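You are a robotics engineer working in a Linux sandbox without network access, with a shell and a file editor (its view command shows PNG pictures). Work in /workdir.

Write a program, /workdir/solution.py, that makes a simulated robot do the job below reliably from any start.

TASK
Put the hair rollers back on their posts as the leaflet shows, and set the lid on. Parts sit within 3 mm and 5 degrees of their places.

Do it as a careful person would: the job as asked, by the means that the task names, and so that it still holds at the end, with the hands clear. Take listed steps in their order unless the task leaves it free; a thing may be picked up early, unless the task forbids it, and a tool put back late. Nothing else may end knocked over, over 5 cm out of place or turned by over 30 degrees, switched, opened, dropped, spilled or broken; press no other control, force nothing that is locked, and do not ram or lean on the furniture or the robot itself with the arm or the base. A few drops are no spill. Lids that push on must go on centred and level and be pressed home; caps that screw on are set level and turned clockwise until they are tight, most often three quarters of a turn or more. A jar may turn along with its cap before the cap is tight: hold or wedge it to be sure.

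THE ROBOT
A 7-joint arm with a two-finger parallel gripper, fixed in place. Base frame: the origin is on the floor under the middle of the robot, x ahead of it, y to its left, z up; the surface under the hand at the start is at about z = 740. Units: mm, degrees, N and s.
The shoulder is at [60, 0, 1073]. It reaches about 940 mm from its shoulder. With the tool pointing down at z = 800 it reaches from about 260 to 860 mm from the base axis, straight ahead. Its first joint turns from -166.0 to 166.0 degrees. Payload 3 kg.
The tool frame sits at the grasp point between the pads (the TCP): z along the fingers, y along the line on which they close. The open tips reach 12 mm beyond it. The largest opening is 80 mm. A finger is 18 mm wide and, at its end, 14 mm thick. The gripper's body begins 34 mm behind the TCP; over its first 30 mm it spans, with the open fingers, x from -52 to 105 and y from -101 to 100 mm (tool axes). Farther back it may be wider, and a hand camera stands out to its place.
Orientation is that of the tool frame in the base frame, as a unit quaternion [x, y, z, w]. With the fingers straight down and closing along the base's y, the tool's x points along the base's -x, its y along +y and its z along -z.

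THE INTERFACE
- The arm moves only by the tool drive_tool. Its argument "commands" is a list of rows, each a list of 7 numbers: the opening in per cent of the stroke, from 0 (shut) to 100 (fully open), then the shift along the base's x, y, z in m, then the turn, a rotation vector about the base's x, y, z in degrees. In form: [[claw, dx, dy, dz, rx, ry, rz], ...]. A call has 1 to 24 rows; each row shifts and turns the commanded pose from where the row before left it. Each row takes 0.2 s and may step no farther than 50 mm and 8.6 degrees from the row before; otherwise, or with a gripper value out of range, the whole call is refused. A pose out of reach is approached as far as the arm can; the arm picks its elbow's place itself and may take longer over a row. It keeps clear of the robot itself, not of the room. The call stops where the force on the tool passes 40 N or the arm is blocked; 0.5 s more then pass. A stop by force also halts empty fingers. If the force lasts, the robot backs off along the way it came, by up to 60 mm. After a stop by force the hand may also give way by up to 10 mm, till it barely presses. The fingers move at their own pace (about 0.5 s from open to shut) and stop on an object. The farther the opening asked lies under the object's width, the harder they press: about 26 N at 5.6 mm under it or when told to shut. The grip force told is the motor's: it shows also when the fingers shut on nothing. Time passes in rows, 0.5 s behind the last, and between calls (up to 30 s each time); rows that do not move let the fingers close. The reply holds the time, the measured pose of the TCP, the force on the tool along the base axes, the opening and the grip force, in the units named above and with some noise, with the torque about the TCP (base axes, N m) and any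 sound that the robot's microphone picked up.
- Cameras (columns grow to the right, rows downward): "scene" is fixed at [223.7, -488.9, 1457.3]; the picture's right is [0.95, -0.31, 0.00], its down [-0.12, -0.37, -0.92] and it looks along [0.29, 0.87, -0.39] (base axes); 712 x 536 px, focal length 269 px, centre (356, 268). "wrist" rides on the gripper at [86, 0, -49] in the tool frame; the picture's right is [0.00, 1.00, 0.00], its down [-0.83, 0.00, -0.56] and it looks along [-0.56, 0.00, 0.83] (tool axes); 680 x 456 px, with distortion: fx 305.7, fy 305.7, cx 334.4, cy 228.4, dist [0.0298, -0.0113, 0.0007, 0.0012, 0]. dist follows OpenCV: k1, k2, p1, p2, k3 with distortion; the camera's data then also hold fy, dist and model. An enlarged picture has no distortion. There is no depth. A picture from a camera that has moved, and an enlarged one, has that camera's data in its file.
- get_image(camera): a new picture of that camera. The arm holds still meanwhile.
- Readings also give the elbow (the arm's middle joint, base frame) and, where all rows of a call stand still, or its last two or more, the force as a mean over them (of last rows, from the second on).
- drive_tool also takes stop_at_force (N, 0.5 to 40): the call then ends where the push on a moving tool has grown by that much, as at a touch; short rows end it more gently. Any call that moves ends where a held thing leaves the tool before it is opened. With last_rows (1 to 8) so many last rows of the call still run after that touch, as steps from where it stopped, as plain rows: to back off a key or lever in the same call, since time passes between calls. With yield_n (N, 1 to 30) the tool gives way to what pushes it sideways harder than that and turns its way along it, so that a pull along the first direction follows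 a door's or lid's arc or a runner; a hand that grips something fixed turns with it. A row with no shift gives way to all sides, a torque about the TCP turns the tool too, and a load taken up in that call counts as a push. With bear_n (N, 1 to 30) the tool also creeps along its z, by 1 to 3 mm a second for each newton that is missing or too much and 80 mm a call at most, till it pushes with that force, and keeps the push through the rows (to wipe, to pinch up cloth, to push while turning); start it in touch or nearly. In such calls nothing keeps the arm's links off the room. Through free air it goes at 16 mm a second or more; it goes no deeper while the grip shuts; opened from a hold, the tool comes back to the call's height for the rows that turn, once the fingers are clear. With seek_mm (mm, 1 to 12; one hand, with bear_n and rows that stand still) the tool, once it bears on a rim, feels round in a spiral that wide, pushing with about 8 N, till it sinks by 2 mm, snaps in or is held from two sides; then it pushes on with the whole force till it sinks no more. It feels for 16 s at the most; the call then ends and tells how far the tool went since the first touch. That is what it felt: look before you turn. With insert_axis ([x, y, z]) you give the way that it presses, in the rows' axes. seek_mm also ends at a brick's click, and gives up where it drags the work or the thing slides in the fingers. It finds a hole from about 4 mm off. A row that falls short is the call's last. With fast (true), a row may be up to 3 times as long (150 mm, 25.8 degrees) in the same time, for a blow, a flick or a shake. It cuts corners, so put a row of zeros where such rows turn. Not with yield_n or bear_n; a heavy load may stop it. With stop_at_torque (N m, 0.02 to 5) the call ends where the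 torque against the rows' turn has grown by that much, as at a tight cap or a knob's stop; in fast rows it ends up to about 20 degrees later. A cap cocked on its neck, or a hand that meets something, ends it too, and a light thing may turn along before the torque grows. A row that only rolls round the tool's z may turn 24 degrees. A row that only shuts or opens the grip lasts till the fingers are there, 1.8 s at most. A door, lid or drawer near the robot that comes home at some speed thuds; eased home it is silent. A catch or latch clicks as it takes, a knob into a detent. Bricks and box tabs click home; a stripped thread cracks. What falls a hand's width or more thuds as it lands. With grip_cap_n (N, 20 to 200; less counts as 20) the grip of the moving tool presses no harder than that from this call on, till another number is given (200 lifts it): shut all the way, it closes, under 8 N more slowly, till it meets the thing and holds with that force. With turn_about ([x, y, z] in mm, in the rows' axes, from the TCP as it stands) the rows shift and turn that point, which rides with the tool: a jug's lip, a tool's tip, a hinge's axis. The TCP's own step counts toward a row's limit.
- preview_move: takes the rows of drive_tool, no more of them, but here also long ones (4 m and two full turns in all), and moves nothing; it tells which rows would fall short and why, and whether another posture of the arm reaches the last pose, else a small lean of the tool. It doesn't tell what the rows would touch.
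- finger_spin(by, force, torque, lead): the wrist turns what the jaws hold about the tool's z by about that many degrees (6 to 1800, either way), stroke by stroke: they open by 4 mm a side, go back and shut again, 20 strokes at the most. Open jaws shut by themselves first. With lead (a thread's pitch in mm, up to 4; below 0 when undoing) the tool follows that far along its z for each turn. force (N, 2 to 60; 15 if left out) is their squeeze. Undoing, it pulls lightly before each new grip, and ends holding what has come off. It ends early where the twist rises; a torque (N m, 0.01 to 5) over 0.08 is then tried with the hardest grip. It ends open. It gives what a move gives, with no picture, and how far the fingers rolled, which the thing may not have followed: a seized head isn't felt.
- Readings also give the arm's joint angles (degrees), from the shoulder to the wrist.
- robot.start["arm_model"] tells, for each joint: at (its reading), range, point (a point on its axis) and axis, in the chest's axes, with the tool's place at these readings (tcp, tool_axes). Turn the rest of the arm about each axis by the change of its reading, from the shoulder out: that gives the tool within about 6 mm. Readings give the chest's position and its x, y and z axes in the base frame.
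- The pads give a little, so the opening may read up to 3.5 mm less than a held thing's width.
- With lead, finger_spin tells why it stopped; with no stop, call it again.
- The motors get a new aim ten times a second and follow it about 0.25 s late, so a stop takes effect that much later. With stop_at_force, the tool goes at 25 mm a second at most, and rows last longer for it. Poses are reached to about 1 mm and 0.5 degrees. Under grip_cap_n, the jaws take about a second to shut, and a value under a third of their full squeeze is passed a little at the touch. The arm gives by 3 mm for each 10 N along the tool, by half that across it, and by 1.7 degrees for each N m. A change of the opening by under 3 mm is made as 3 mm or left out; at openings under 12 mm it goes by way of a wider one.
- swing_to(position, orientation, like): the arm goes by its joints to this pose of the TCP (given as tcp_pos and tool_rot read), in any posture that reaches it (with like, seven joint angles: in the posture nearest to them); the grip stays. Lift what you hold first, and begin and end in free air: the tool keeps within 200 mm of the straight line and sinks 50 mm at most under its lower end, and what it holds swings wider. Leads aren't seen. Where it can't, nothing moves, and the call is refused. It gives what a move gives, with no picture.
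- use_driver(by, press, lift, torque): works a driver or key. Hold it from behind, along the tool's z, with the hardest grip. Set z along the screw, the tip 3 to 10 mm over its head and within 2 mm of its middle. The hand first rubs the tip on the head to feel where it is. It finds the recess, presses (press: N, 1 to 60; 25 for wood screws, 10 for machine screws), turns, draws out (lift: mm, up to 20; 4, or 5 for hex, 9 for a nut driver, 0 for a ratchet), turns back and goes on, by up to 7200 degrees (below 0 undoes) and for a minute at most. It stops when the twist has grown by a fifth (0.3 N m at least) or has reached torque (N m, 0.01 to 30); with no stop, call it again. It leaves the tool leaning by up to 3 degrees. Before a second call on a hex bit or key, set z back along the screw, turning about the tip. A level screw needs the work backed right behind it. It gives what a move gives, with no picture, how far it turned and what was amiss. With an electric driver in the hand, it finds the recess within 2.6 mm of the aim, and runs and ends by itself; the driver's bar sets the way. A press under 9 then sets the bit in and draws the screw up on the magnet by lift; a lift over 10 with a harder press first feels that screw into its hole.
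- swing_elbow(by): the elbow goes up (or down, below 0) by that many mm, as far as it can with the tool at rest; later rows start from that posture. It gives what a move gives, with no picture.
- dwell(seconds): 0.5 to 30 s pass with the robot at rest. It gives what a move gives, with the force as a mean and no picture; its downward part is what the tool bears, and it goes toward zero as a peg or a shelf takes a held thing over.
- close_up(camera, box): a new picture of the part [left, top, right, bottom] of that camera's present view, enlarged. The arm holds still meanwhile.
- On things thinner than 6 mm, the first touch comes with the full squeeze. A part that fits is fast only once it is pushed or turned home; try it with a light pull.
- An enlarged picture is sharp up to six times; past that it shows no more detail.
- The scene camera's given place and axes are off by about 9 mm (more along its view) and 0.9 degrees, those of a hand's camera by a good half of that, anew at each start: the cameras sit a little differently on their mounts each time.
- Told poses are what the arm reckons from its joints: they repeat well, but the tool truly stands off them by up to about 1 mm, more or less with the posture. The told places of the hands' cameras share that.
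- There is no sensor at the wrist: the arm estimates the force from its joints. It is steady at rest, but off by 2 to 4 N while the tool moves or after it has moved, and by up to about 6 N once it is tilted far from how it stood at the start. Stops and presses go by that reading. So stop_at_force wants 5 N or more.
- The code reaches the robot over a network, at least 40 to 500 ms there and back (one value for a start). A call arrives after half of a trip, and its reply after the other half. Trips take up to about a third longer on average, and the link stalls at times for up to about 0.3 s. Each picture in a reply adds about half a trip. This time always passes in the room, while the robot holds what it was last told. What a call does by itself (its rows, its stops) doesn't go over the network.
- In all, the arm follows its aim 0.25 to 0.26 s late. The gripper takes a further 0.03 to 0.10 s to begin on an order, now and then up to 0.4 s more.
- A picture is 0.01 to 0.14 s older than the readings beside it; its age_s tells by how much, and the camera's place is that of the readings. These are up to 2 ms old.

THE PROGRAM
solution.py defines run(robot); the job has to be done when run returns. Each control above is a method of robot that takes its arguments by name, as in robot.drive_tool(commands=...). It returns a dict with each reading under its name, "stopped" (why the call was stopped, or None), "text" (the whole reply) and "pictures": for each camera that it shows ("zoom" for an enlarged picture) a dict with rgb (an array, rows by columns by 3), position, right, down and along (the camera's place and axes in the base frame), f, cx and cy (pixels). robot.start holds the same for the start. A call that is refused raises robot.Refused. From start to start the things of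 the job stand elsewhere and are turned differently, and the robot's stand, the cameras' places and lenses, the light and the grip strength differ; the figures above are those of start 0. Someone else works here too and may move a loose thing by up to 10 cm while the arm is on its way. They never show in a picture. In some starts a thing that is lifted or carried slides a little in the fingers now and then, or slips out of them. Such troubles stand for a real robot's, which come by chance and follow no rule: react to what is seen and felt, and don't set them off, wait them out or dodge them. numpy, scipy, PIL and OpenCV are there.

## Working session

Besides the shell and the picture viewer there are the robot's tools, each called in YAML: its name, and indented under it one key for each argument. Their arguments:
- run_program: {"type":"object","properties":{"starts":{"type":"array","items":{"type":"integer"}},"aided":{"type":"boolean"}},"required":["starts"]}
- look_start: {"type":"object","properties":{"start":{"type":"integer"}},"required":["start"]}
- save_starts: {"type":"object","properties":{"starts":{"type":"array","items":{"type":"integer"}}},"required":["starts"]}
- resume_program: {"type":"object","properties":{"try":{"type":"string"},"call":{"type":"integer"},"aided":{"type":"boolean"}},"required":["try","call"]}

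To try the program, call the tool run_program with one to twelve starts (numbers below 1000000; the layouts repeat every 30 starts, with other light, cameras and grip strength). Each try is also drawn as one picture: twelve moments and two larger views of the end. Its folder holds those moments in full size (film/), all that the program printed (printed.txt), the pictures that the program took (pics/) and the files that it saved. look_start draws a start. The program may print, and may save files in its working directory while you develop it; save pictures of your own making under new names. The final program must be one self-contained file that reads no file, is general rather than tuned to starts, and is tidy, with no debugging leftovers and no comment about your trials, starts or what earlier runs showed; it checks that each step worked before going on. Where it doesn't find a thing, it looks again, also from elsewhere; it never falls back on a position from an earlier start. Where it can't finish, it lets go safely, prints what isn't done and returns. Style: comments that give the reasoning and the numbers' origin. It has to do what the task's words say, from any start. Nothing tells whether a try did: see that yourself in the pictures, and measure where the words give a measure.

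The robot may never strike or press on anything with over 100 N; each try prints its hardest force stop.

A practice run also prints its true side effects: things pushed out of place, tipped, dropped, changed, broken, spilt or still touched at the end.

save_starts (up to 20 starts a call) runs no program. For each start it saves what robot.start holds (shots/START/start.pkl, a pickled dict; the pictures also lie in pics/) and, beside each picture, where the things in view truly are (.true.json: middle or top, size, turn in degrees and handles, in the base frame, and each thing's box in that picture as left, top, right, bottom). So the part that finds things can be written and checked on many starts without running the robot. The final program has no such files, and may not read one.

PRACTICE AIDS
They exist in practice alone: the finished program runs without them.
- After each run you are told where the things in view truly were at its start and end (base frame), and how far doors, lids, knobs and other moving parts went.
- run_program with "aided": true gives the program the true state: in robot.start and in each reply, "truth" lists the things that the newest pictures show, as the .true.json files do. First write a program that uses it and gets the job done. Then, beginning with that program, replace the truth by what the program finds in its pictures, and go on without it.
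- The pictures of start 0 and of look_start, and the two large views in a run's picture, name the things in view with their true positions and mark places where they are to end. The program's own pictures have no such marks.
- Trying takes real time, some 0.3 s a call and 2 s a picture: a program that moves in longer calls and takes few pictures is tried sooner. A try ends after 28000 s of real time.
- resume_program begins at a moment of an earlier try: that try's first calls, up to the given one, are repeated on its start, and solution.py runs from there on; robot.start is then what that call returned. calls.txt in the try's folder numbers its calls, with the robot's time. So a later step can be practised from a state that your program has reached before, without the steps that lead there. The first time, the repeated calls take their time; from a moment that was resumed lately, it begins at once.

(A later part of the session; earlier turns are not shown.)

```bash
cd /workdir && cat src/10_parts.py src/30_plan.py
```

```text
"""Put the hair rollers on their posts as the leaflet shows, and set the lid on.

The leaflet's order is: four large rollers on the back row, four medium ones on the
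middle row, five small ones on the front row, then the lid. A roller goes on with
its hole down and its red dot up.

The program finds the heater, calibrates the hand camera on the rollers' dots and then
repeats one loop: look, choose a grasp that is in reach and clear of everything, look
again, grip, measure the part in the fingers, place it, and check the result. A roller
that lies is first stood up on a free patch of the table.

Units are mm, degrees and N, in the base frame unless another is named.
"""
from copy import copy
from dataclasses import dataclass

import cv2
import numpy as np
from scipy.ndimage import gaussian_filter, gaussian_filter1d, maximum_filter
from scipy.optimize import least_squares
from scipy.spatial.transform import Rotation

# ---------------------------------------------------------------------------------
# The parts. Their sizes are triangulated from enlarged hand-camera pictures.
# The heater's frame has its origin on the table under the heater's middle, x towards
# the row of thick posts and y along the rows.
# ---------------------------------------------------------------------------------


@dataclass(frozen=True)
class Size:
    name: str
    radius: float       # of the cap and the foot; the ribbed body is RIB_DEPTH thinner
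    hue: float          # degrees, after white balance
    post_radius: float
    row_x: float        # where its posts stand in the heater's frame
    row_y: tuple


SIZES = (   # in the leaflet's order
    Size("large", 18.3, 271, 9, 51, (84, 28, -28, -84)),
    Size("medium", 15.3, 342, 7, -2, (84, 28, -28, -84)),
    Size("small", 12.5, 178, 5, -50, (90, 45, 0, -45, -90)),
)
ROLLER_COUNT = sum(len(size.row_y) for size in SIZES)
ROLLER_LENGTH = 62.0
CAP_LENGTH, RIB_DEPTH = 10.0, 1.0
DOT_RADIUS = 3.1
HEATER_HALF = np.array([93.0, 125.0])   # the cream body
DECK_HALF = np.array([84.2, 116.3])     # the dark plate on it, round which the lid sits
RIM_HEIGHT, DECK_HEIGHT, POST_HEIGHT = 34.5, 41.0, 89.0     # over the table
POST_TAPER = 2.0                        # a post's flat tip is this much thinner
LID_HALF = np.array([120.5, 88.5])      # x along its handle
LID_HEIGHT = 77.0
HANDLE_HALF = np.array([30.2, 10.0, 11.0])
HANDLE_ROUNDING = 4.5
HANDLE_LEVEL = 86.0                     # of its middle, over the lid's lower edge
TABLE_GUESS = 740.0                     # from the task; measured again in the calibration

UP = np.array([0.0, 0.0, 1.0])


class Setback(Exception):
    """A step did not work; the job looks again and goes on from what it finds."""


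def unit(v):
    return v / np.linalg.norm(v, axis=-1, keepdims=True)


def turn(axis, degrees):
    """Rotation matrices about a named axis, for one angle or an array of them."""
    vector = np.multiply.outer(np.radians(degrees), np.eye(3)["xyz".index(axis)])
    return Rotation.from_rotvec(vector).as_matrix()


def heading(v):
    return np.degrees(np.arctan2(v[..., 1], v[..., 0]))


def wrap(degrees, period=360):
    return (degrees + period / 2) % period - period / 2


def angle_between(a, b):
    return np.degrees(np.arccos(np.clip(np.sum(a * b, -1), -1, 1)))


def lattice(*values):
    """Every combination of the given values, one to a row."""
    return np.stack(np.meshgrid(*values, indexing="ij"), -1).reshape(-1, len(values)).astype(float)


def ring(radius, count=24):
    angle = np.linspace(0, 2 * np.pi, count, endpoint=False)
    return radius * np.column_stack([np.cos(angle), np.sin(angle), 0 * angle])


def drum(radius, length, rings=2):
    """Rings of points on an upright cylinder round the origin."""
    return np.vstack([ring(radius, 16) + z * UP for z in np.linspace(-length / 2, length / 2, rings)])


@dataclass
class Frame:
    origin: np.ndarray
    axes: np.ndarray    # as columns

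    @staticmethod
    def level(origin, yaw):
        return Frame(np.array(origin, float), turn("z", yaw))

    @property
    def yaw(self):
        return heading(self.axes[:, 0])

    def outer(self, points):
        """Points of this frame in the frame around it."""
        return self.origin + np.asarray(points, float) @ self.axes.T

    def inner(self, points):
        return (np.asarray(points, float) - self.origin) @ self.axes

    def __matmul__(self, other):
        return Frame(self.outer(other.origin), self.axes @ other.axes)

    def inverse(self):
        return Frame(-self.origin @ self.axes, self.axes.T)

    def raised(self, by):
        """Shifted along its own z."""
        return Frame(self.outer(by * UP), self.axes)

    def nudged(self, step):
        """Shifted by step[:3] and turned by step[3:], both in its own axes."""
        return self @ Frame(step[:3], Rotation.from_rotvec(step[3:], degrees=True).as_matrix())


@dataclass(eq=False)
class Roller:
    size: Size
    middle: np.ndarray
    axis: np.ndarray            # from the hole to the dot
    top_known: bool = True      # an outline alone leaves open which end is which
    examined: bool = False      # measured from several sides, with nothing assumed about how it rests

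    @property
    def top(self):
        return self.middle + self.axis * ROLLER_LENGTH / 2

    @property
    def foot(self):
        return self.middle - self.axis * ROLLER_LENGTH / 2

    @property
    def upright(self):
        return self.top_known and self.axis[2] > 0.99

    @property
    def lying(self):
        return abs(self.axis[2]) < 0.7

    def frame(self):
        """At its middle, with z along the axis and, if it lies, x level."""
        x = unit(np.cross(UP if self.lying else [0, 1, 0], self.axis))
        return Frame(self.middle, np.column_stack([x, np.cross(self.axis, x), self.axis]))

    def moved(self, frame):
        return Roller(self.size, frame.outer(self.middle), frame.axes @ self.axis, self.top_known)

    def rims(self, grow=0.0):
        """Points round its two ends."""
        return self.frame().outer(drum(self.size.radius + grow, ROLLER_LENGTH + 2 * grow))


def posts(heater):
    """Each post as a rod: (middle, axis, radius, length)."""
    return [(heater.outer([size.row_x, y, POST_HEIGHT / 2]), UP, size.post_radius, POST_HEIGHT)
            for size in SIZES for y in size.row_y]


def seats(heater):
    """The rollers as they are to end up, in the leaflet's order."""
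    height = DECK_HEIGHT + ROLLER_LENGTH / 2
    return [Roller(size, heater.outer([size.row_x, y, height]), UP) for size in SIZES for y in size.row_y]


# ---------------------------------------------------------------------------------
# Reach and clearance. A pose of the hand is [x, y, z, yaw, pitch, roll]. With all three
# angles zero the fingers point down and the camera is on the -x side. Pitch turns about
# the closing line and raises the camera; yaw is not wrapped, as it winds the last joint.
# ---------------------------------------------------------------------------------

STROKE = 80.0
FINGER_REACH, FINGER_DEPTH = 12.0, 34.0     # from the TCP to the tips, and back to the hand's body
CAMERA_IN_TOOL = np.array([86.0, 0.0, -49.0])
CAMERA_SLANT = 34.0     # it looks towards the fingers by this much
# Link lengths, from robot.start["arm_model"].
SHOULDER = np.array([60.0, 0.0, 1073.0])
UPPER_ARM, FOREARM, FOREARM_KINK = 326.6, 392.8, 12.1
WRIST_BACK, WRIST_ASIDE = 207.0, 88.0
LAST_JOINT = (-209.0, 119.0)
LEAST_SPAN = 245.0      # from shoulder to wrist, with the elbow 8 degrees short of its stop


def tool_axes(poses):
    poses = np.asarray(poses, float)
    down = np.diag([-1.0, 1.0, -1.0])
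    return turn("z", poses[..., 3]) @ turn("x", poses[..., 5]) @ turn("y", poses[..., 4]) @ down


def tool_frame(pose):
    return Frame(np.array(pose[:3], float), tool_axes(pose))


def shifted(poses, shift):
    poses = np.array(poses, float)
    poses[..., :3] += shift
    return poses


def way_out(poses):
    """The direction in which the open fingers leave a part: upwards, square to the closing line."""
    closing = tool_axes(poses)[..., 1]
    return unit(UP - closing * closing[..., 2:])


def posture(poses):
    """The arm with its elbow up: spare reach, spare angle of the wrist's joints, wrist, forearm."""
    axes = tool_axes(poses)
    along = axes[..., 2]
    knuckle = poses[:, :3] - WRIST_BACK * along
    forearm = unit(knuckle - SHOULDER)
    for _ in range(6):      # the wrist's offset lies in the plane of the forearm and the tool
        aside = unit(forearm - along * np.sum(forearm * along, 1, keepdims=True))
        wrist = knuckle - WRIST_ASIDE * aside
        span = np.linalg.norm(wrist - SHOULDER, axis=1)
        line = unit(wrist - SHOULDER)
        cosine = (span ** 2 + FOREARM ** 2 - UPPER_ARM ** 2) / (2 * span * FOREARM)
        dip = (np.arccos(np.clip(cosine, -1, 1)) - np.radians(FOREARM_KINK))[:, None]
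        forearm = line * np.cos(dip) - unit(UP - line * line[:, 2:]) * np.sin(dip)
    last = np.degrees(np.arctan2(np.sum(aside * axes[..., 1], 1), -np.sum(aside * axes[..., 0], 1)))
    wound = heading(wrist - SHOULDER) - poses[:, 3]
    last = wound + wrap(last - wound)
    # With the tool in line with the forearm, or bent upwards from it, the wrist would have to flip over.
    bend = angle_between(forearm, along)
    side = unit(np.cross(UP, line))
    twist = np.degrees(np.arctan2(np.sum(along * side, 1), np.sum(along * np.cross(side, forearm), 1)))
    spare_angle = np.min([last - LAST_JOINT[0], LAST_JOINT[1] - last, bend, 165 - bend, 105 - np.abs(twist)], axis=0)
    return np.minimum(UPPER_ARM + FOREARM - span, (span - LEAST_SPAN) / 3), spare_angle, wrist, forearm


def balls(radius, *values):
    points = lattice(*values)
    return np.column_stack([points, np.full(len(points), radius)])


def finger_balls(width):
    """Both fingers as balls [x, y, z, radius]: 18 x 14 mm tips that slant outwards higher up."""
    one = np.vstack([balls(2, (-7, 0, 7), (2, 12), (10, 1, -8)),
                     balls(2, (-8, 0, 8), (9, 18), (-17,)),
                     balls(2, (-9, 0, 9), (13, 24), (-27,))]) + [0, width / 2, 0, 0]
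    return np.vstack([one, one * [1, -1, 1, 1]])


# The rest of the hand, after the task's figures, side views from the scene camera and touches on the table.
HAND_BALLS = np.vstack([
    balls(10, (-10, 10), np.linspace(-91, 91, 15), (-44,)),     # the body's lower face
    balls(12, (-16, 16), np.linspace(-89, 89, 9), (-66, -92, -120)),
    balls(6, (-46, -32), (-15, 0, 15), (-52, -68, -83)),        # the box opposite the camera
    *(balls(5, (x,), (-11, 0, 11), (z,)) for x, z in ((95, -53), (105, -68), (80, -62), (89, -78))),    # the camera
    balls(14, (93,), (0,), (-65,)),
    balls(10, (45, 65), (0,), (-84,)),                          # its bracket
    balls(50, (0,), (0,), (-150, -190, -230, -270)),            # the last joint's housing
])

# What is built round the heater's site, triangulated like the parts.
LEAFLET_HALF_WIDTH, LEAFLET_LENGTH, LEAFLET_LEAN = 210.0, 297.0, 25.0      # an A3 board that leans back
LEAFLET_NEAR_X = 210.0  # about here its foot is looked for
SIDE_WALL_Y, BACK_WALL_X, TABLE_FRONT_X = 385.0, 405.0, -340.0
NEIGHBOUR_Y = -388.0    # here another job's things begin
NEIGHBOUR_BOXES = (     # lower and upper corners
    ((-46, -520, 0), (136, -390, 99)),          # a wooden stand
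    ((-30, -440, 0), (125, -398, 136)),         # the pumps that stand in it
    ((-135, -900, 0), (-85, -388, 30)),         # a row of collars
    ((-135, -1200, 0), (405, -520, 140)),       # a tray and bottles
)


def box_distance(points, low, high):
    beyond = np.maximum(np.subtract(low, points), np.subtract(points, high))
    return np.linalg.norm(np.maximum(beyond, 0), axis=-1) + np.minimum(beyond.max(-1), 0)


def rod_distance(points, middle, axis, radius, length):
    offset = points - middle
    along = offset @ axis
    out = np.sqrt(np.maximum(np.sum(offset * offset, -1) - along ** 2, 0)) - radius
    over = np.abs(along) - length / 2
    return np.hypot(np.maximum(out, 0), np.maximum(over, 0)) + np.minimum(np.maximum(out, over), 0)


def lid_balls(lid):
    """Points along the lid's lower and upper edge. Its frame's origin is on the floor under its middle."""
    x, y = LID_HALF
    heights = (0, LID_HEIGHT)
    points = np.vstack([lattice(np.linspace(-x, x, 17), (-y, y), heights), lattice((-x, x), np.linspace(-y, y, 13), heights)])
    return np.column_stack([lid.outer(points), np.zeros(len(points))])


def roller_balls(roller):
    """A chain of balls that stands for a carried roller."""
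    radius = roller.size.radius
    steps = np.linspace(-1, 1, 5)[:, None] * (ROLLER_LENGTH / 2 - radius / 2)
    return np.column_stack([roller.middle + steps * roller.axis, np.full(5, radius)])


class Bench:
    """Where things are, as far as is known, and how far the robot keeps from them."""

    def __init__(self, site):
        self.site = site        # under the heater as first found, with x away from the robot
        self.heater = site
        self.loose = []         # rollers that are not on a post
        self.filled = set()     # numbers of the seats that have their roller
        self.snags = []         # poses that the hand could not get to, whatever the model says
        self.lid = None         # its frame, while it stands somewhere
        self.leaflet = None     # at the middle of its foot, z up its face and x into it

    @property
    def table(self):
        return self.site.origin[2]

    def seated(self):
        return [seat for number, seat in enumerate(seats(self.heater)) if number in self.filled]

    def missing(self, size):
        return len(size.row_y) - sum(roller.size is size for roller in self.loose + self.seated())

    def leaning(self, x, y):
        return self.site @ Frame(np.array([x, y, 0.0]), turn("y", LEAFLET_LEAN))

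    def boards(self):
        """The leaning boards as (frame, half width). One that isn't located is taken to fill its whole stretch."""
        ours = (self.leaflet, LEAFLET_HALF_WIDTH + 2) if self.leaflet else (self.leaning(LEAFLET_NEAR_X - 20, 0), 350)
        return ours, (self.leaning(LEAFLET_NEAR_X, NEIGHBOUR_Y - 420), 400)

    def over_heater(self, point):
        return (np.abs(self.heater.inner(point)[:2]) < HEATER_HALF).all()

    def on_table(self, point):
        """Whether a roller can be there; this rules out the ones printed on the leaflet."""
        x, y, _ = self.site.inner(point)
        for board, half in self.boards():
            depth, aside, _ = board.inner([point[0], point[1], self.table])
            if depth > -5 and abs(aside) < half + 3:
                return False
        return TABLE_FRONT_X - 20 < x < BACK_WALL_X and NEIGHBOUR_Y - 200 < y < SIDE_WALL_Y

    def distance(self, points, ignore=()):
        """From points to the nearest thing other than the table top."""
        local = self.site.inner(points)
        found = [SIDE_WALL_Y - local[..., 1], BACK_WALL_X - local[..., 0],
                 box_distance(self.heater.inner(points), (*-HEATER_HALF, -50), (*HEATER_HALF, DECK_HEIGHT))]
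        found += [box_distance(local, low, high) for low, high in NEIGHBOUR_BOXES]
        found += [box_distance(board.inner(points), (0, -half, -100), (200, half, LEAFLET_LENGTH))
                  for board, half in self.boards()]
        if self.lid is not None and "lid" not in ignore:
            found.append(box_distance(self.lid.inner(points), (*-LID_HALF, -50), (*LID_HALF, LID_HEIGHT)))
            found.append(box_distance(self.lid.raised(HANDLE_LEVEL).inner(points), -HANDLE_HALF, HANDLE_HALF))
        nearest = np.min(found, axis=0)

        # Posts and rollers concern only the points that are low down.
        low = local[..., 2] < DECK_HEIGHT + ROLLER_LENGTH + 90
        rods = posts(self.heater) + [(roller.middle, roller.axis, roller.size.radius, ROLLER_LENGTH)
                                     for roller in self.loose + self.seated() if roller not in ignore]
        low_points = points[low]
        nearest[low] = np.min([nearest[low]] + [rod_distance(low_points, *rod) for rod in rods], axis=0)
        return nearest

    def clearance(self, poses, width, ignore=(), load=None):
        """The least gap round the fingers, hand, wrist and load (balls in the tool frame) at each pose."""
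        poses = np.atleast_2d(poses)
        fingers = finger_balls(width)
        hand = np.vstack([fingers, HAND_BALLS] + ([] if load is None else [load]))
        points = poses[:, None, :3] + hand[:, :3] @ tool_axes(poses).transpose(0, 2, 1)
        _, _, wrist, forearm = posture(poses)
        arm = wrist[:, None] - forearm[:, None] * np.array([0, 80, 160, 240])[:, None]
        points = np.concatenate([points, arm], axis=1)
        radius = np.r_[hand[:, 3], np.full(4, 72)]
        over_table = points[..., 2] - self.table - radius
        # The table's height is well known, so the finger tips need only 1.5 mm over it.
        tips = over_table[:, :len(fingers)]
        tips[tips > 1.5] = np.inf
        over_table[:, len(fingers) + len(HAND_BALLS):len(hand)] = np.inf    # a load may be set down on it
        gaps = over_table.min(axis=1)
        free = gaps > 0
        gaps[free] = np.minimum(gaps[free], (self.distance(points[free], ignore) - radius).min(axis=1))
        return gaps

    def best_pose(self, poses, width, ignore=(), dislike=0.0, load=None, least_gap=2.5):
        """The pose in reach that is roomiest, there and on the way down to it, and its cost.

        dislike is added to each pose's cost. Returns (None, inf) if no pose will do.
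        """
        spare, spare_angle, _, _ = posture(poses)
        # Near full stretch or a joint's stop the arm follows badly, so those poses cost more.
        cost = dislike + awkwardness(poses) + 0.4 * np.maximum(25 - spare, 0) + 0.3 * np.maximum(30 - spare_angle, 0)
        for snag in self.snags:
            cost = cost + 40 * np.maximum(1 - np.linalg.norm((poses - snag) / 45, axis=1), 0)
        order = np.argsort(cost)
        order = order[((spare > 6) & (spare_angle > 12))[order]]
        best, least = None, np.inf
        for first in range(0, len(order), 120):     # a batch at a time, for as long as one can be cheaper
            keep = order[first:first + 120]
            keep, gap = keep[cost[keep] < least], np.inf
            for back in (0, 12, 30, 60):
                if len(keep):
                    there = shifted(poses[keep], back * way_out(poses[keep]))
                    gap = np.minimum(gap, self.clearance(there, width, ignore, load))
                    total = cost[keep] + 0.25 * np.maximum(12 - gap, 0) ** 2
                    good = (gap > least_gap) & (total < least)
                    keep, gap, total = keep[good], gap[good], total[good]
            if len(keep):
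                best, least = poses[keep[total.argmin()]], total.min()
        return best, least


def wound_yaws(point, yaws):
    """Each of these yaws in the windings that the last joint may allow at that point."""
    ahead = heading(np.asarray(point) - SHOULDER)
    yaws = ahead + wrap(np.asarray(yaws, float) - ahead)
    yaws = np.concatenate([yaws, yaws + 360])
    return yaws[(yaws > ahead - 130) & (yaws < ahead + 230)]


def poses_at(point, yaws, pitches, rolls=(0,)):
    return lattice(*np.asarray(point)[:, None], wound_yaws(point, yaws), pitches, rolls)


def awkwardness(poses):
    """Other things being equal, the hand stands upright with its camera towards the robot."""
    swung = np.abs(poses[:, 3] - heading(poses[:, :3] - SHOULDER))
    return 0.01 * swung + 0.1 * np.abs(poses[:, 4]) + 0.3 * np.abs(poses[:, 5])
```

```bash
cd /workdir && cat src/35_grasp.py src/60_arm.py
```

```text
# ---------------------------------------------------------------------------------
# Grasps and places
# ---------------------------------------------------------------------------------

GRIP_DEPTH = 8.0    # under a roller's top: the pads cover its cap, and only the slim tips go between neighbours
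TAKE_GAP, LEAVE_GAP = 6.0, 3.0      # between a pad and the part, on the way to it and from it
ALL_ROUND = np.arange(0, 360, 7.5)
PITCHES = (0, 10, -10, 20, -20, 30, 40, 46)     # lowered by over 20 degrees the camera is the hand's lowest part
STAND_PITCH = 45.0  # half the quarter turn that stands a roller up


@dataclass
class Grasp:
    pose: np.ndarray
    span: float     # the part's width between the pads
    cost: float
    gap: float = TAKE_GAP


def cheapest(grasps):
    return min((grasp for grasp in grasps if grasp.pose is not None), key=lambda grasp: grasp.cost, default=None)


def top_grasp(bench, roller, pitches, gap=TAKE_GAP, ignore=()):
    """For a roller that stands, on the table or on its post."""
    span = 2 * roller.size.radius
    poses = poses_at(max(roller.top, roller.foot, key=UP.dot) - GRIP_DEPTH * UP, ALL_ROUND, pitches)
    poses, lifts = raised(poses, (0, 4))
    pose, cost = bench.best_pose(poses, span + 2 * gap, [roller, *ignore], lifts)
    return cheapest([Grasp(pose, span, cost, gap)])


def mounting_grasp(bench, roller, seat):
    """A grasp whose pitch also suits the post, since the roller keeps its tilt in the fingers."""
    options = []
    for pitch in PITCHES:
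        take = top_grasp(bench, roller, (pitch,))
        leave = take and top_grasp(bench, seat, (pitch,), LEAVE_GAP, [roller])
        if leave:
            options.append(Grasp(take.pose, take.span, take.cost + leave.cost))
    return cheapest(options)


def raised(poses, lifts):
    """Each pose drawn back by each lift, which keeps the finger tips off the table; and those lifts."""
    return (np.vstack([shifted(poses, lift * way_out(poses)) for lift in lifts]), np.repeat(lifts, len(poses)))


def standing_up_poses(roller):
    """Across a lying roller's cap, slanted towards its hole."""
    point = roller.top - 10 * roller.axis
    return raised(poses_at(point, [heading(roller.axis)], (STAND_PITCH - 4, STAND_PITCH), (-6, 0, 6)), (1, 3, 5))


def standing_up_grasp(bench, roller, ignore=()):
    poses, lifts = standing_up_poses(roller)
    span = 2 * roller.size.radius
    pose, cost = bench.best_pose(poses, span + 2 * TAKE_GAP, [roller, *ignore], 0.5 * lifts - 0.3 * (poses[:, 4] - STAND_PITCH))
    return cheapest([Grasp(pose, span, cost)])


def loose_poses(roller, endways, most_skew):
    """Poses all round a roller, across it or by its ends, and how much each is disliked.

    The closing line may be askew by most_skew degrees, as the pads turn the roller square.
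    """
    poses = poses_at(roller.middle, heading(roller.axis) + ALL_ROUND, np.arange(-50, 61, 10), np.arange(-32, 33, 8))
    skew = np.abs(np.degrees(np.arcsin(np.minimum(np.abs(tool_axes(poses)[..., 1] @ roller.axis), 1))) - 90 * endways)
    poses, skew = poses[skew < most_skew], skew[skew < most_skew]
    axes, found, dislike = tool_axes(poses), [], []
    for shift, lift in lattice((0, -6, 6) if endways else (0, -12, 12, -23, 23), (0, 3.5, 7)):
        # The pads may sit off the middle of an end face, or anywhere along the flank.
        offset = shift * (axes[..., 0] if endways else roller.axis) + lift * way_out(poses)
        depth = np.sum(offset * axes[..., 2], 1) + np.max((roller.middle - roller.rims()) @ axes[..., 2].T, axis=0)
        fits = (depth < FINGER_DEPTH - 4.5) & (endways | (np.abs(offset @ roller.axis) < 27.5))
        found.append(shifted(poses, offset)[fits])
        dislike.append(0.5 * lift + (0.6 if endways else 0.1) * abs(shift) + 0.5 * skew[fits])
    return np.vstack(found), np.concatenate(dislike)


def carrying_grasp(bench, roller, ignore=()):
    """Any grasp that gets a roller out of where it is. Where room is short, the fingers open less."""
    for gap, most_skew, least_gap in ((TAKE_GAP, 12, 2.5), (LEAVE_GAP, 5, 1)):
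        options = []
        for endways in (False, True):
            span = ROLLER_LENGTH if endways else 2 * roller.size.radius
            poses, dislike = loose_poses(roller, endways, most_skew)
            if len(poses):
                pose, cost = bench.best_pose(poses, span + 2 * gap, [roller, *ignore], dislike, least_gap=least_gap)
                options.append(Grasp(pose, span, cost + 6 * endways + 5 * (TAKE_GAP - gap), gap))
        if cheapest(options):
            return cheapest(options)
    return None


def moving_grasp(bench, roller, ignore=()):
    """The grasp by which to move a roller: one that brings it nearer to standing dot up, if there is one."""
    righting = None
    if roller.upright:
        righting = top_grasp(bench, roller, PITCHES, ignore=ignore) or top_grasp(bench, roller, PITCHES, LEAVE_GAP, ignore)
    elif roller.top_known and abs(roller.axis[2]) < 0.2:
        righting = standing_up_grasp(bench, roller, ignore)
    elif roller.top_known and roller.axis[2] < -0.99:       # on its head: it is first laid down
        righting = top_grasp(bench, roller, (-STAND_PITCH,), ignore=ignore)
    return righting or carrying_grasp(bench, roller, ignore)


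def in_the_way(bench, roller):
    """The neighbour to move so that the hand can get at a roller, or None if that won't help.

    One is taken off its post again only if moving loose ones is not enough.
    """
    bare = copy(bench)
    bare.loose, bare.filled = bench.loose + bench.seated(), set()
    for movable in (bench.loose, bare.loose):
        others = [other for other in movable if other is not roller]
        grasp = moving_grasp(bare, roller, others)
        if grasp:
            way = shifted([grasp.pose] * 3, np.outer((0, 12, 30), way_out(grasp.pose)))
            gaps = [bare.clearance(way, grasp.span + 2 * grasp.gap, set(bare.loose) - {other}).min() for other in others]
            return next((others[n] for n in np.argsort(gaps)[:4] if moving_grasp(bare, others[n])), None)
    return None


def endangered(bench, number):
    """A loose roller that the hand could hardly get at any more once that seat is filled, or None."""
    later = copy(bench)
    later.filled = bench.filled | {number}
    seat = seats(bench.heater)[number]
    for roller in bench.loose:
        if np.linalg.norm(roller.middle - seat.middle) < 170:
            now, then = carrying_grasp(bench, roller), carrying_grasp(later, roller)
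            if now and (then is None or then.cost > now.cost + 15):
                return roller
    return None


def centred(held):
    """A roller in the tool frame as the closing pads leave it: midway between them, and square to them."""
    endways = abs(held.axis[1]) > 0.7
    axis = unit(held.axis * ([0, 1, 0] if endways else [1, 0, 1]))
    return Roller(held.size, held.middle * [1, 0, 1], axis, held.top_known)


def holding_poses(held, middle, yaws, lying=False):
    """Poses that put a held roller (in the tool frame) at middle, upright or level."""
    x, y, z = held.axis * [-1, 1, -1]       # as the hand holds it with all angles zero
    if not lying:
        sign = 1 if held.top_known else np.sign(z)
        pitch, roll = np.degrees([np.arctan2(-sign * x, sign * z), np.arctan2(sign * y, np.hypot(x, z))])
    elif abs(y) < 0.7:
        pitch, roll = np.degrees(np.arctan(z / x)), 0
    else:
        pitch, roll = 0, -np.degrees(np.arctan(z / y))
    poses = poses_at(middle, yaws, (pitch,), (roll,))
    return shifted(poses, -tool_axes(poses) @ held.middle)


def free_spots(bench, near):
    """Places on the table with room round them, the nearest and roomiest first."""
    spots = bench.site.outer(lattice(np.arange(TABLE_FRONT_X + 90, 160, 30), np.arange(-330, 241, 30), (20,)))
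    room = bench.distance(spots)
    for snag in bench.snags:
        room = np.minimum(room, np.linalg.norm(spots[:, :2] - snag[:2], axis=1) - 50)
    cramped = np.maximum(430 - np.linalg.norm(spots[:, :2] - SHOULDER[:2], axis=1), 0)     # the arm has to fold up there
    cost = 0.1 * np.linalg.norm(spots - near, axis=1) + 0.4 * cramped - np.minimum(room, 110)
    return [spots[n] - 20 * UP for n in np.argsort(cost) if room[n] > 45]


def spot_to_stand(bench, held, span, near):
    """The pose in which to stand the held roller on the table."""
    options = []
    for spot in free_spots(bench, near)[:40]:
        poses = holding_poses(held, spot + UP * ROLLER_LENGTH / 2, ALL_ROUND[::2])
        pose, cost = bench.best_pose(poses, span + 2 * TAKE_GAP, least_gap=4)
        if pose is not None:
            options.append(Grasp(pose, span, cost))
        if len(options) == 5:
            break
    return cheapest(options)


def spot_to_lay(bench, held, span, near):
    """The pose in which to lay the held roller down, turned so that it can then be stood up."""
    options = []
    for spot in free_spots(bench, near)[:40]:
        poses = holding_poses(held, spot + UP * (held.size.radius + 0.5), ALL_ROUND[::3], lying=True)
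        for pose in poses:
            pose, cost = bench.best_pose(np.array([shifted(pose, lift * UP) for lift in (0, 2, 4)]),
                                         span + 2 * LEAVE_GAP, dislike=np.array([0, 4, 8]))
            after = pose is not None and standing_up_grasp(bench, held.moved(tool_frame(pose)))
            if after:
                options.append(Grasp(pose, span, cost + 2 * after.cost))
        if len(options) >= 25:
            break
    return cheapest(options)


def spot_for(bench, held, span, near):
    """Where to put a held roller down: standing dot up, or else lying, or else standing as it is."""
    return (held.top_known and spot_to_stand(bench, held, span, near) or spot_to_lay(bench, held, span, near)
            or spot_to_stand(bench, Roller(held.size, held.middle, held.axis, False), span, near))


HANDLE_GRIP = LID_HEIGHT + 16     # even slanted, the finger tips stay 1 mm over the lid
HANDLE_SPAN = 2 * HANDLE_HALF[1]


def lid_seat(heater):
    return heater @ Frame.level([0, 0, RIM_HEIGHT], 90)


def is_home(lid, heater):
    """Whether the lid sits round the deck, which leaves it 1.5 mm of play.

    Its height decides: with even one side on the deck, its middle would be 3 mm higher.
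    """
    seat = lid_seat(heater)
    x, y, z = seat.inner(lid.origin)
    return np.hypot(x, y) < 8 and abs(z) < 1.6 and abs(wrap(lid.yaw - seat.yaw, 180)) < 5 and lid.axes[2, 2] > 0.999


def handle_pose(bench, lid, pitch):
    """The better of the two ways round to grip the handle at that pitch, and its cost."""
    poses = []
    for way_round in (0, 180):
        axes = lid.axes @ turn("z", way_round) @ turn("y", pitch)
        yaw, roll, slant = Rotation.from_matrix(axes).as_euler("ZXY", degrees=True)
        poses.append(poses_at(lid.outer(HANDLE_GRIP * UP), [yaw], (slant,), (roll,)))
    return bench.best_pose(np.vstack(poses), HANDLE_SPAN + 2 * TAKE_GAP, ["lid"], least_gap=8)


def lid_grasp(bench, lid):
    """A grasp across the handle whose pitch suits both the lid's place and the heater."""
    options = []
    for pitch in (0, 8, -8, 16, -14, 24, 32):
        (pose, take), (_, leave) = handle_pose(bench, lid, pitch), handle_pose(bench, lid_seat(bench.heater), pitch)
        if np.isfinite(take + leave):
            options.append(Grasp(pose, HANDLE_SPAN, take + leave))
    return cheapest(options)


def lid_pose(bench, held, place):
    """The pose that puts the held lid (its frame in the tool's) level at a place, either way round, or None."""
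    x, y, z = held.axes[:, 2] * [-1, 1, -1]
    poses = poses_at(place.origin, place.yaw + np.array([0, 180]), *np.degrees([[np.arctan2(-x, z)], [np.arcsin(y)]]))
    poses[:, 3] += wrap(place.yaw - heading(tool_axes(poses) @ held.axes[:, 0]), 180)
    return bench.best_pose(shifted(poses, -tool_axes(poses) @ held.origin), HANDLE_SPAN + 2 * TAKE_GAP, ["lid"])[0]


def lid_drag(bench):
    """How to slide a lid whose handle is out of reach: the pose that presses on its top, and the shift."""
    lid, edge = bench.lid, lid_balls(bench.lid)[:, :3]
    shifts = lattice(np.arange(-180, 1, 20), np.arange(-60, 1, 15), (0,)) @ bench.site.axes.T
    options = []
    for shift in sorted(shifts, key=np.linalg.norm)[1:]:
        goal = Frame(lid.origin + shift, lid.axes)
        gaps = [bench.distance(edge + part * shift, ["lid"]).min() for part in (0, 0.3, 0.6, 1)]
        over_edge = bench.site.inner(edge + shift)[:, 0].min() < TABLE_FRONT_X + 10
        grasp = None if over_edge or min(gaps[1:]) < min(gaps[0] - 1, 15) else lid_grasp(bench, goal)
        if grasp:
            # Pulled by a point ahead of its middle, the lid trails without turning.
            point = lid.outer(LID_HEIGHT * UP) + 85 * unit(shift) + FINGER_REACH * UP
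            pose, cost = bench.best_pose(poses_at(point, ALL_ROUND, (0, 10, 20, 30, 40)), 0, ["lid"], least_gap=8)
            if pose is not None and (np.abs(lid.inner(point)[:2]) < LID_HALF - 15).all():
                options.append((cost + 2 * grasp.cost + 0.03 * np.linalg.norm(shift), pose, shift))
    return min(options, key=lambda option: option[0])[1:] if options else None


def viewpoint(bench, target, yaws, slant, distance):
    """A pose that shows the target from that far, with the camera looking about that way.

    slant is the sight line's angle from straight down. The target is kept in the part
    of the picture that the fingers leave free. Returns None if there is no such pose.
    """
    yaws = np.atleast_1d(yaws)
    poses, dislike = [], []
    for swing, more_slant in lattice((0, -15, 15, -35, 35, -60, 60), (0, -10, 10, 20)):
        sight = np.radians(slant + more_slant)
        some = poses_at(target, yaws + swing, np.arange(-20, 41, 10))
        off_centre = np.abs(slant + more_slant - (CAMERA_SLANT - 8 - some[:, 4]))
        some = some[off_centre < 17]
        level = turn("z", some[:, 3])[..., 0]
        eye = -distance * (np.sin(sight) * level - np.cos(sight) * UP)
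        poses.append(shifted(some, eye - tool_axes(some) @ CAMERA_IN_TOOL))
        dislike.append(0.25 * abs(swing) + 0.4 * abs(more_slant) + 0.15 * off_centre[off_centre < 17])
    return bench.best_pose(np.vstack(poses), STROKE, dislike=np.concatenate(dislike), least_gap=15)[0]


def between(start, goal, stride, twist=6.0):
    """Evenly spaced poses from just after start to goal."""
    turned = np.linalg.norm(goal[3:] - start[3:]) * 1.2     # a bound on the true turn at the pitches used
    count = int(np.ceil(max(np.linalg.norm(goal[:3] - start[:3]) / stride, turned / twist, 1)))
    return np.linspace(start, goal, count + 1)[1:]


def route(bench, start, goal, height, width, load=None):
    """Way points: up to that height over the table, across, and down to the goal.

    Where the hand would brush something as it turns, it first draws back towards the robot.
    """
    def aloft(pose):
        return shifted(pose, UP * max(bench.table + height - pose[2], 0))

    def drawn_in(pose, by):
        return shifted(pose, -by * unit((pose[:3] - SHOULDER) * [1, 1, 0]))

    first, last = aloft(start), aloft(goal)
    best = None
    for out, back, higher in sorted(lattice((0, 90, 180), (0, 90, 180), (0, 70)), key=sum):
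        way = [first, shifted(drawn_in(first, out), higher * UP), shifted(drawn_in(last, back), higher * UP), last]
        poses = np.vstack([between(a, b, 25, 10) for a, b in zip(way, way[1:])])
        spare, spare_angle, _, _ = posture(poses)
        gaps = bench.clearance(poses, width, load=load)
        # Nothing on the way should be tighter than the ends are anyway.
        margin = min(np.min(values - min(wish, values[0], values[-1]))
                     for values, wish in ((gaps, 25), (spare, 15), (spare_angle, 12)))
        if best is None or margin > best[0]:
            best = margin, way
        if margin > -1:
            break
    return best[1] + [goal]


# ---------------------------------------------------------------------------------
# The arm
# ---------------------------------------------------------------------------------

SQUEEZE = 30.0      # N: a cap slows the jaws, and this one is just over their full squeeze of about 26
USUAL_JOINTS = (0, 0, 125, 0, 55, 0)    # after the first: elbow up and wrist untwisted, at a lookout


def lookout(bearing):
    """A pose so high and so close to the robot that the hand is clear of the bench, wherever that is."""
    return np.array([*(SHOULDER + turn("z", bearing) @ [420, 0, 20]), bearing, 0, 0])


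class Arm:
    """Moves by poses, and takes pictures with the hand camera."""

    def __init__(self, robot):
        self.robot = robot
        self.camera = Camera()
        self.claw = 100.0
        self.tangled = False    # whether a move ended with joints at their stops
        self.note(robot.start)
        self.camera_axes = tool_frame(self.pose).axes.T @ told_frame(robot.start["pictures"]["wrist"]).axes
        # The told camera place is off its nominal one by a part that turns with the hand (up to 5 mm)
        # and a part that doesn't (1.5 mm). Each picture adds three equations for them, good to 0.2 mm.
        self.equations = [np.column_stack([np.diag(0.2 / np.repeat([5, 1.5], 3)), np.zeros(6)])]

    def note(self, reply):
        self.width, self.joints = reply["gripper_width"], reply["joint angles"]
        self.force = np.array(reply["force"], float)
        self.locate(Frame(np.array(reply["tcp_pos"], float), Rotation.from_quat(reply["tool_rot"]).as_matrix()))

    def locate(self, tool):
        yaw, roll, pitch = Rotation.from_matrix(tool.axes @ np.diag([-1, 1, -1])).as_euler("ZXY", degrees=True)
        wound = heading(tool.origin - SHOULDER) - self.joints[6]
        self.pose = np.array([*tool.origin, wound + wrap(yaw - wound), pitch, roll])

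    def send(self, rows, **options):
        """Run rows in calls of 24 at most. Returns why they were stopped, or None."""
        for first in range(0, len(rows), 24):
            commands = [[self.claw, *map(float, row)] for row in rows[first:first + 24]]
            reply = self.robot.drive_tool(commands=commands, **options)
            self.note(reply)
            if reply["stopped"]:
                return reply["stopped"]
        return None

    def drive(self, way, stride=40.0, rest=0, **options):
        """Go through the way points. Returns why the arm was stopped, or None."""
        poses = [self.pose]
        for goal in way:
            if np.abs(goal - poses[-1]).max() > 0.05:
                poses.extend(between(poses[-1], np.asarray(goal), stride))
        poses = np.array(poses)
        axes = tool_axes(poses)
        turns = [Rotation.from_matrix(b @ a.T).as_rotvec(degrees=True) for a, b in zip(axes, axes[1:])]
        rows = [np.r_[step / 1000, twist] for step, twist in zip(np.diff(poses[:, :3], axis=0), turns)]
        return self.send(rows + [np.zeros(6)] * rest, **options)

    def move(self, way, stride=40.0):
        """Go through free air, and check that the arm got there."""
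        stopped = self.drive(way, stride, rest=1)
        miss = np.abs(self.pose - way[-1])
        if not stopped and (miss[:3].max() > 2.5 or miss[3:].max() > 1.5) and miss.max() < 30:
            stopped = self.drive(way[-1:], stride, rest=1)
            miss = np.abs(self.pose - way[-1])
        if stopped or miss[:3].max() > 5 or miss[3:].max() > 3:
            self.tangled = not stopped
            raise Setback(f"the arm did not get where it was sent ({stopped or np.round(miss)})")

    def untangle(self):
        """Rise, and swing the arm by its joints into its usual posture."""
        bearing = heading(self.pose[:3] - SHOULDER)
        goal = lookout(bearing)
        self.drive([np.r_[self.pose[:2], max(goal[2] - 30, self.pose[2]), self.pose[3:]]])
        self.note(self.robot.swing_to(position=goal[:3].tolist(), orientation=Rotation.from_matrix(tool_axes(goal)).as_quat().tolist(),
                                      like=[float(bearing), *USUAL_JOINTS]))
        self.tangled = False

    def rest(self):
        self.send([np.zeros(6)] * 2)

    def feel(self, goal, force):
        """Go slowly towards a pose until the push has grown by force. Returns how far short the tool ends."""
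        start = self.pose
        self.drive([goal], stride=5.0, stop_at_force=force)
        return (goal - self.pose)[:3] @ unit((goal - start)[:3])

    def seek(self, radius):
        """Bear down lightly and feel round for the place where the held part sinks in."""
        self.send([np.zeros(6)] * 4, bear_n=8, seek_mm=radius, insert_axis=[0, 0, -1])

    def aim_fingers(self, width):
        """The opening for the next rows."""
        self.claw = float(np.clip(100 * width / STROKE, 0, 100))

    def open_to(self, width):
        self.aim_fingers(width)
        self.rest()

    def shut(self, span):
        """Pause just short of the part, then close under a force cap: jaws that snap shut can jam it."""
        rows = [[100 * width / STROKE] + [0] * 6 for width in (span + 5, span + 1.5, span + 1.5, 0, 0)]
        reply = self.robot.drive_tool(commands=rows, grip_cap_n=SQUEEZE)
        self.note(reply)
        self.claw = 0.0
        if reply["stopped"]:
            self.rest()

    def holds(self, span):
        """Whether the fingers stand as they do on a part that wide: the pads give by up to 3.5 mm."""
        return self.claw == 0 and span - 6 < self.width < span + 2.5

    def view(self, picture):
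        """A hand-camera picture that was taken in the present pose."""
        tool, told = tool_frame(self.pose), told_frame(picture)
        self.equations.append(np.column_stack([tool.axes, np.eye(3), told.origin - tool.outer(CAMERA_IN_TOOL)]))
        rows = np.vstack(self.equations)
        turning, self.camera.drift = np.linalg.lstsq(rows[:, :6], rows[:, 6], rcond=None)[0].reshape(2, 3)
        mount = Frame(CAMERA_IN_TOOL + turning, self.camera_axes)
        view = View(picture, self.camera, Frame(told.origin - self.camera.drift, told.axes) @ mount.inverse())
        view.hide_fingers(self.width)
        return view

    def look(self):
        view = self.view(self.robot.get_image(camera="wrist")["pictures"]["wrist"])
        self.locate(view.tool)      # the camera's pose is told more finely, and later, than the tool's
        return view
```

```bash
cd /workdir && cat src/85_job.py
```

```text
# ---------------------------------------------------------------------------------
# The job
# ---------------------------------------------------------------------------------

HOVER = 65.0        # over a grasp, for the last look at it
TOUCH = 8.0         # N: well over the force reading's error of 2 to 4 N
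ONTO_POST = POST_HEIGHT - DECK_HEIGHT       # how far a roller slides down its post
MOST_STEPS, MOST_SETBACKS = 90, 10


class Job(Survey):
    def __init__(self, robot):
        super().__init__(robot)
        self.span = 0.0         # the width of what the fingers hold
        self.lid_stand = None   # where the lid last stood on the table
        self.checked = False    # whether all rollers have been seen on their posts
        self.closed = False     # whether the lid has been seen in its place

    # ----- gripping and letting go

    def descend(self, pose):
        """Go down gently to a pose that should be free."""
        if self.arm.feel(pose, TOUCH) > 3:
            self.bench.snags.append(pose)
            raise Setback("the hand met something on its way down")

    def close_in(self, grasp):
        """From over a grasp, go down gently, shut the fingers and check their width."""
        arm = self.arm
        arm.aim_fingers(grasp.span + 2 * grasp.gap)
        arm.move([shifted(grasp.pose, back * way_out(grasp.pose)) for back in (HOVER, 45)])
        self.descend(grasp.pose)
        arm.shut(grasp.span)
        self.span = grasp.span
        if not arm.holds(self.span):
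            raise Setback(f"the fingers closed to {arm.width} mm, on a part that is {self.span:.0f} mm wide")

    def let_go(self, gap):
        """Open no wider than there is room for, and draw the fingers out upwards."""
        arm = self.arm
        arm.open_to(self.span + 2 * gap)
        self.held = self.held_lid = None
        arm.move([shifted(arm.pose, HOVER * way_out(arm.pose))], 12.0)
        arm.aim_fingers(STROKE)

    # ----- rollers

    def take(self, roller, choose):
        """Grip and lift a roller by the grasp that choose gives. False if it is no longer there to be had."""
        bench, arm = self.bench, self.arm
        grasp = choose(roller)
        for _ in range(3):
            self.travel(shifted(grasp.pose, HOVER * way_out(grasp.pose)))
            self.update(arm.look())
            roller = same_roller(roller, bench.loose)
            grasp = roller and choose(roller)
            if not grasp:
                print("  changed")
                return False
            if np.abs(shifted(grasp.pose, HOVER * way_out(grasp.pose)) - arm.pose).max() < 10:
                break
        else:
            self.travel(shifted(grasp.pose, HOVER * way_out(grasp.pose)))
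        print(" take", roller.size.name, roller.middle.round(), roller.axis.round(1), roller.top_known, grasp.pose.round(), round(grasp.cost))
        self.close_in(grasp)
        bench.loose.remove(roller)
        self.held = centred(roller.moved(tool_frame(arm.pose).inverse()))
        arm.move([shifted(arm.pose, 30 * way_out(arm.pose))], 10.0)
        return True

    def check_load(self):
        """Look at the roller in the fingers, which may have slid. Returns the view, with the roller masked."""
        view = self.arm.look()
        held, found = fit_held(self.held, view)
        print("  load", self.arm.width, "foot", (held.foot - self.held.foot).round(1), "top", (held.top - self.held.top).round(1), round(found, 2))
        if not self.arm.holds(self.span):
            raise Setback("the roller has slipped out of the fingers")
        # The fit is good to 2 mm or so, and the measure from before the grip is better than that.
        if found > 0.55 and np.linalg.norm([held.foot - self.held.foot, held.top - self.held.top], axis=1).max() > 2.4:
            self.held = held
        view.hide(self.held.moved(view.tool).rims(3))
        mark = 0 if self.held.top_known else end_mark(view.unmasked(), self.held.moved(view.tool))
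        if mark:
            self.held = Roller(self.held.size, self.held.middle, mark * self.held.axis)
        return view

    def put_down(self):
        """Set the held roller on a free patch of the table: dot up if the grasp allows it, else lying."""
        bench, arm = self.bench, self.arm
        self.travel(shifted(arm.pose, UP * (bench.table + CARRY_HEIGHT - arm.pose[2])))
        self.check_load()
        near = arm.pose[:3]
        for _ in range(3):
            held = self.held
            spot = spot_for(bench, held, self.span, near)
            if spot is None:
                raise Setback("there is no room to put a roller down")
            # Something may have been moved there, so the hand goes fast only above the lid's handle.
            self.travel(shifted(spot.pose, 105 * UP))
            self.descend(shifted(spot.pose, 25 * UP))
            self.check_load()
            if self.held is held:
                break
        short = arm.feel(shifted(spot.pose, -3 * UP), TOUCH)
        roller = self.held.moved(tool_frame(arm.pose))
        print("  down", spot.pose.round(), round(short, 1), roller.middle.round(1), roller.axis.round(2))
        if short > 10:
            bench.snags.append(spot.pose)
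            raise Setback("the roller met something on its way down to the table")
        self.let_go(TAKE_GAP)
        bench.loose.append(roller)
        self.update(arm.look())

    def relocate(self, roller):
        """Take the next step towards having a roller stand dot up on a free patch of the table."""
        bench = self.bench
        if not (roller.upright or roller.examined):
            bench.loose.remove(roller)
            self.examine(roller.size, roller.middle)
            return
        if not moving_grasp(bench, roller):
            roller = in_the_way(bench, roller)
            if roller is None:
                raise Setback("the hand can't get at a roller")
            if roller not in bench.loose:
                bench.filled = {number for number in bench.filled if not in_each_other(roller, seats(bench.heater)[number])}
                bench.loose.append(roller)
        if self.take(roller, lambda roller: moving_grasp(bench, roller)):
            self.put_down()

    def post_pose(self, number, yaws):
        poses = holding_poses(self.held, seats(self.bench.heater)[number].middle, yaws)
        pose, _ = self.bench.best_pose(poses, self.span + 2 * LEAVE_GAP, least_gap=1)
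        if pose is None:
            raise Setback("the hand has no room at the post")
        return pose

    def mount(self, number):
        """Slide the held roller down its post, let go and check that it is home."""
        bench, arm = self.bench, self.arm
        for attempt in range(3):
            if attempt:
                self.look_over_heater()
            pose = self.post_pose(number, ALL_ROUND)
            self.travel(shifted(pose, (ONTO_POST + 27) * UP))
            view = self.check_load()
            # The arm's small errors differ from pose to pose; a fit from here takes them out.
            heater, found = fit_heater(bench.heater, [view], (4, 3, 2))
            print("  heater", bench.heater.inner(heater.origin).round(1), round(found, 2))
            if found < 0.4 and not attempt:
                continue
            if found > 0.5:
                bench.heater = heater
            pose = self.post_pose(number, pose[3] + np.array([0, -7, 7]))
            arm.move([shifted(pose, (ONTO_POST + back) * UP) for back in (27, 8)])
            short = arm.feel(shifted(pose, -2 * UP), TOUCH + 2)
            print("  mount", number, pose.round(), round(short, 1))
            if short > ONTO_POST + 6.5:
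                raise Setback("something lies on the post")
            if short > ONTO_POST - 10 and attempt:      # it stands on the post's tip again
                arm.seek(4)
                short = arm.feel(np.r_[arm.pose[:2], pose[2] - 2, arm.pose[3:]], TOUCH + 6)
                print("  sought", (arm.pose - pose).round(1))
            if short < ONTO_POST / 2:       # the fit is loose: one that binds in the fingers' tilt slides home when freed
                break
        else:
            raise Setback("the roller does not go down on its post")
        self.let_go(LEAVE_GAP)
        if not is_seated(arm.look(), seats(bench.heater)[number]):
            raise Setback("the roller is not seen on its post")
        bench.filled.add(number)

    def fill(self, number):
        """Take the next step towards filling that seat."""
        bench = self.bench
        seat = seats(bench.heater)[number]
        rollers = [roller for roller in bench.loose if roller.size is seat.size]
        if not rollers:
            raise Setback(f"no {seat.size.name} roller is to be seen")
        ready = [(mounting_grasp(bench, roller, seat), roller) for roller in rollers if roller.upright]
        _, roller = min((option for option in ready if option[0]), key=lambda option: option[0].cost, default=(0, None))
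        # One that has fallen on or against the heater is in the way of all that follows.
        fallen = [one for one in bench.loose if any(map(bench.over_heater, one.rims()))]
        first = fallen[0] if fallen else endangered(bench, number)
        if roller is None or first not in (None, roller):
            self.relocate(first or rollers[0])
        elif self.take(roller, lambda roller: mounting_grasp(bench, roller, seat)):
            self.mount(number)

    # ----- the lid

    def drag_lid(self):
        """Slide a lid whose handle is out of reach nearer, with the shut finger tips pressed on its top."""
        bench, arm = self.bench, self.arm
        plan = lid_drag(bench)
        if plan is None:
            raise Setback("the lid is out of reach")
        pose, shift = plan
        print(" drag", pose.round(), shift.round())
        arm.aim_fingers(0)
        self.travel(shifted(pose, 25 * UP))
        short = arm.feel(shifted(pose, -8 * UP), TOUCH)
        print("  touch", short, arm.force)
        if not 3 < short < 15:
            raise Setback("the finger tips did not find the lid's top")
        arm.drive([shifted(arm.pose, shift)], stride=8.0, bear_n=10)
        print("  dragged", (arm.pose - pose).round(1), arm.force)
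        arm.move([shifted(arm.pose, 40 * UP)])
        arm.aim_fingers(STROKE)
        bench.lid = Frame(bench.lid.origin + shift, bench.lid.axes)

    def take_lid(self, grasp):
        """Grip and lift the lid. False if it is no longer where it was."""
        bench, arm = self.bench, self.arm
        self.travel(shifted(grasp.pose, HOVER * way_out(grasp.pose)))
        lid, found = fit_lid(bench.lid, [arm.look()], (10, 10, 0.01, 1e-3, 1e-3, 0.3), (5, 3, 2, 1.5))
        print(" lid", bench.lid.inner(lid.origin).round(1), round(found, 2), grasp.pose.round())
        grasp = found > 0.5 and lid_grasp(bench, lid)
        if not grasp:
            return False
        self.close_in(grasp)
        if lid.origin[2] < bench.table + 5:
            self.lid_stand = lid
        self.held_lid, bench.lid = tool_frame(arm.pose).inverse() @ lid, None
        arm.move([shifted(arm.pose, 30 * UP)], 8.0)
        return True

    def check_lid(self):
        """Look at the handle in the fingers, where it may have slid."""
        view = self.arm.look()
        if not self.arm.holds(self.span):
            raise Setback("the lid has slipped out of the fingers")
        lid, found = fit_lid(view.tool @ self.held_lid, [view.unmasked()], (10, 1, 10, 0.05, 1, 0.2), (7, 5, 3, 2, 1.5, 1))
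        step = (view.tool @ self.held_lid).inverse() @ lid
        print("  in hand", step.origin.round(1), Rotation.from_matrix(step.axes).as_rotvec(degrees=True).round(1), round(found, 2))
        if found > 0.5:
            self.held_lid = view.tool.inverse() @ lid

    def lower_lid(self, place):
        """Carry the held lid to a place and lower it until it bears. Returns whether it got all the way down."""
        bench, arm = self.bench, self.arm

        def pose_there():
            pose = lid_pose(bench, self.held_lid, place)
            if pose is None:
                raise Setback("the hand has no room to put the lid down")
            return pose

        self.travel(shifted(pose_there(), (bench.table + LID_CARRY_HEIGHT - HANDLE_GRIP - place.origin[2]) * UP))
        # The last look is taken just before the lid's edge gets to the deck.
        for height in (DECK_HEIGHT - RIM_HEIGHT + 8, -3):
            self.check_lid()
            pose = pose_there()
            arm.move([np.r_[pose[:2], arm.pose[2], pose[3:]]])
            over = arm.feel(shifted(pose, height * UP), TOUCH + 4) + height
            print("  set", pose.round(1), round(over, 1), (arm.pose - pose).round(1), arm.force)
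            if over > max(height, 0) + 3.5:     # resting on the deck's edge it would be 6.5 mm high
                return False
        return True

    def set_lid(self):
        """Press the held lid home. If it won't go, put it back on the table, to look at the heater afresh."""
        home = self.lower_lid(lid_seat(self.bench.heater))
        if not home and self.lid_stand:
            self.lower_lid(self.lid_stand)
            self.checked = False
        self.bench.lid = tool_frame(self.arm.pose) @ self.held_lid
        self.let_go(TAKE_GAP)
        if not home:
            raise Setback("the lid does not go down on the heater")

    def close(self):
        """Take the next step towards having the lid on."""
        bench = self.bench
        self.measure_lid()
        off = lid_seat(bench.heater).inverse() @ bench.lid
        print(" lid at", off.origin.round(1), Rotation.from_matrix(off.axes).as_euler("ZXY", degrees=True).round(1))
        self.closed = is_home(bench.lid, bench.heater)
        if not self.closed:
            grasp = lid_grasp(bench, bench.lid)
            if grasp is None:
                self.drag_lid()
            elif self.take_lid(grasp):
                self.set_lid()

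    # ----- the whole

    def check_seats(self):
        """Before the lid goes on, see that every roller is still home."""
        bench = self.bench
        views = self.look_over_heater()
        self.checked = all(any(is_seated(view, seat) for view in views) for seat in seats(bench.heater))
        if not self.checked:
            raise Setback("a roller is not seen on its post")

    def empty_hand(self):
        """Put down what the fingers still hold, and draw them out of wherever they are."""
        bench, arm = self.bench, self.arm
        arm.rest()
        if arm.tangled:
            arm.untangle()
        if self.held and arm.holds(self.span):
            self.put_down()
        elif self.held_lid and arm.holds(self.span):
            self.set_lid()
        elif arm.claw < 100:
            if self.held_lid:       # it is somewhere under the hand
                bench.lid = Frame.level([*arm.pose[:2], bench.table + RIM_HEIGHT], arm.pose[3])
            self.span = arm.width
            self.let_go(LEAVE_GAP)

    def work(self):
        """Go on step by step. After a setback, find out afresh where everything is."""
        setbacks, unsure = 0, any(map(self.bench.missing, SIZES))
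        for _ in range(MOST_STEPS):
            try:
                if unsure:
                    self.empty_hand()
                    if not self.checked:
                        self.look_again()
                    unsure = False
                empty = sorted(set(range(ROLLER_COUNT)) - self.bench.filled)
                if empty:
                    self.fill(empty[0])
                elif not self.checked:
                    self.check_seats()
                else:
                    self.close()
            except (Setback, self.robot.Refused) as setback:
                print("Setback:", setback)
                setbacks, unsure = setbacks + 1, True
            if self.closed or setbacks >= MOST_SETBACKS:
                return

    def withdraw(self):
        """Leave with empty fingers. What they still hold is first lowered until it rests on something."""
        bench, arm = self.bench, self.arm
        if arm.holds(self.span):
            arm.feel(np.r_[arm.pose[:2], bench.table + FINGER_REACH, arm.pose[3:]], TOUCH)
            self.let_go(LEAVE_GAP)
        arm.aim_fingers(STROKE)
        self.travel(np.r_[bench.site.outer([-230, -80, 250]), wound_yaws(bench.site.origin, [bench.site.yaw])[0], 0, 0])

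    def report(self):
        filled = len(self.bench.filled) if self.bench else 0
        if filled < ROLLER_COUNT:
            print(f"Not done: {ROLLER_COUNT - filled} of the rollers are not on their posts.")
        print("Done: the rollers are on their posts and the lid is on." if self.closed else "Not done: the lid is not on.")


def run(robot):
    np.set_printoptions(suppress=True)
    job = Job(robot)
    for stages in ((job.set_up, job.work), (job.withdraw,)):
        try:
            for stage in stages:
                stage()
        except (Setback, robot.Refused) as setback:
            print("Setback:", setback)
        if job.bench is None:
            break
    job.report()
```

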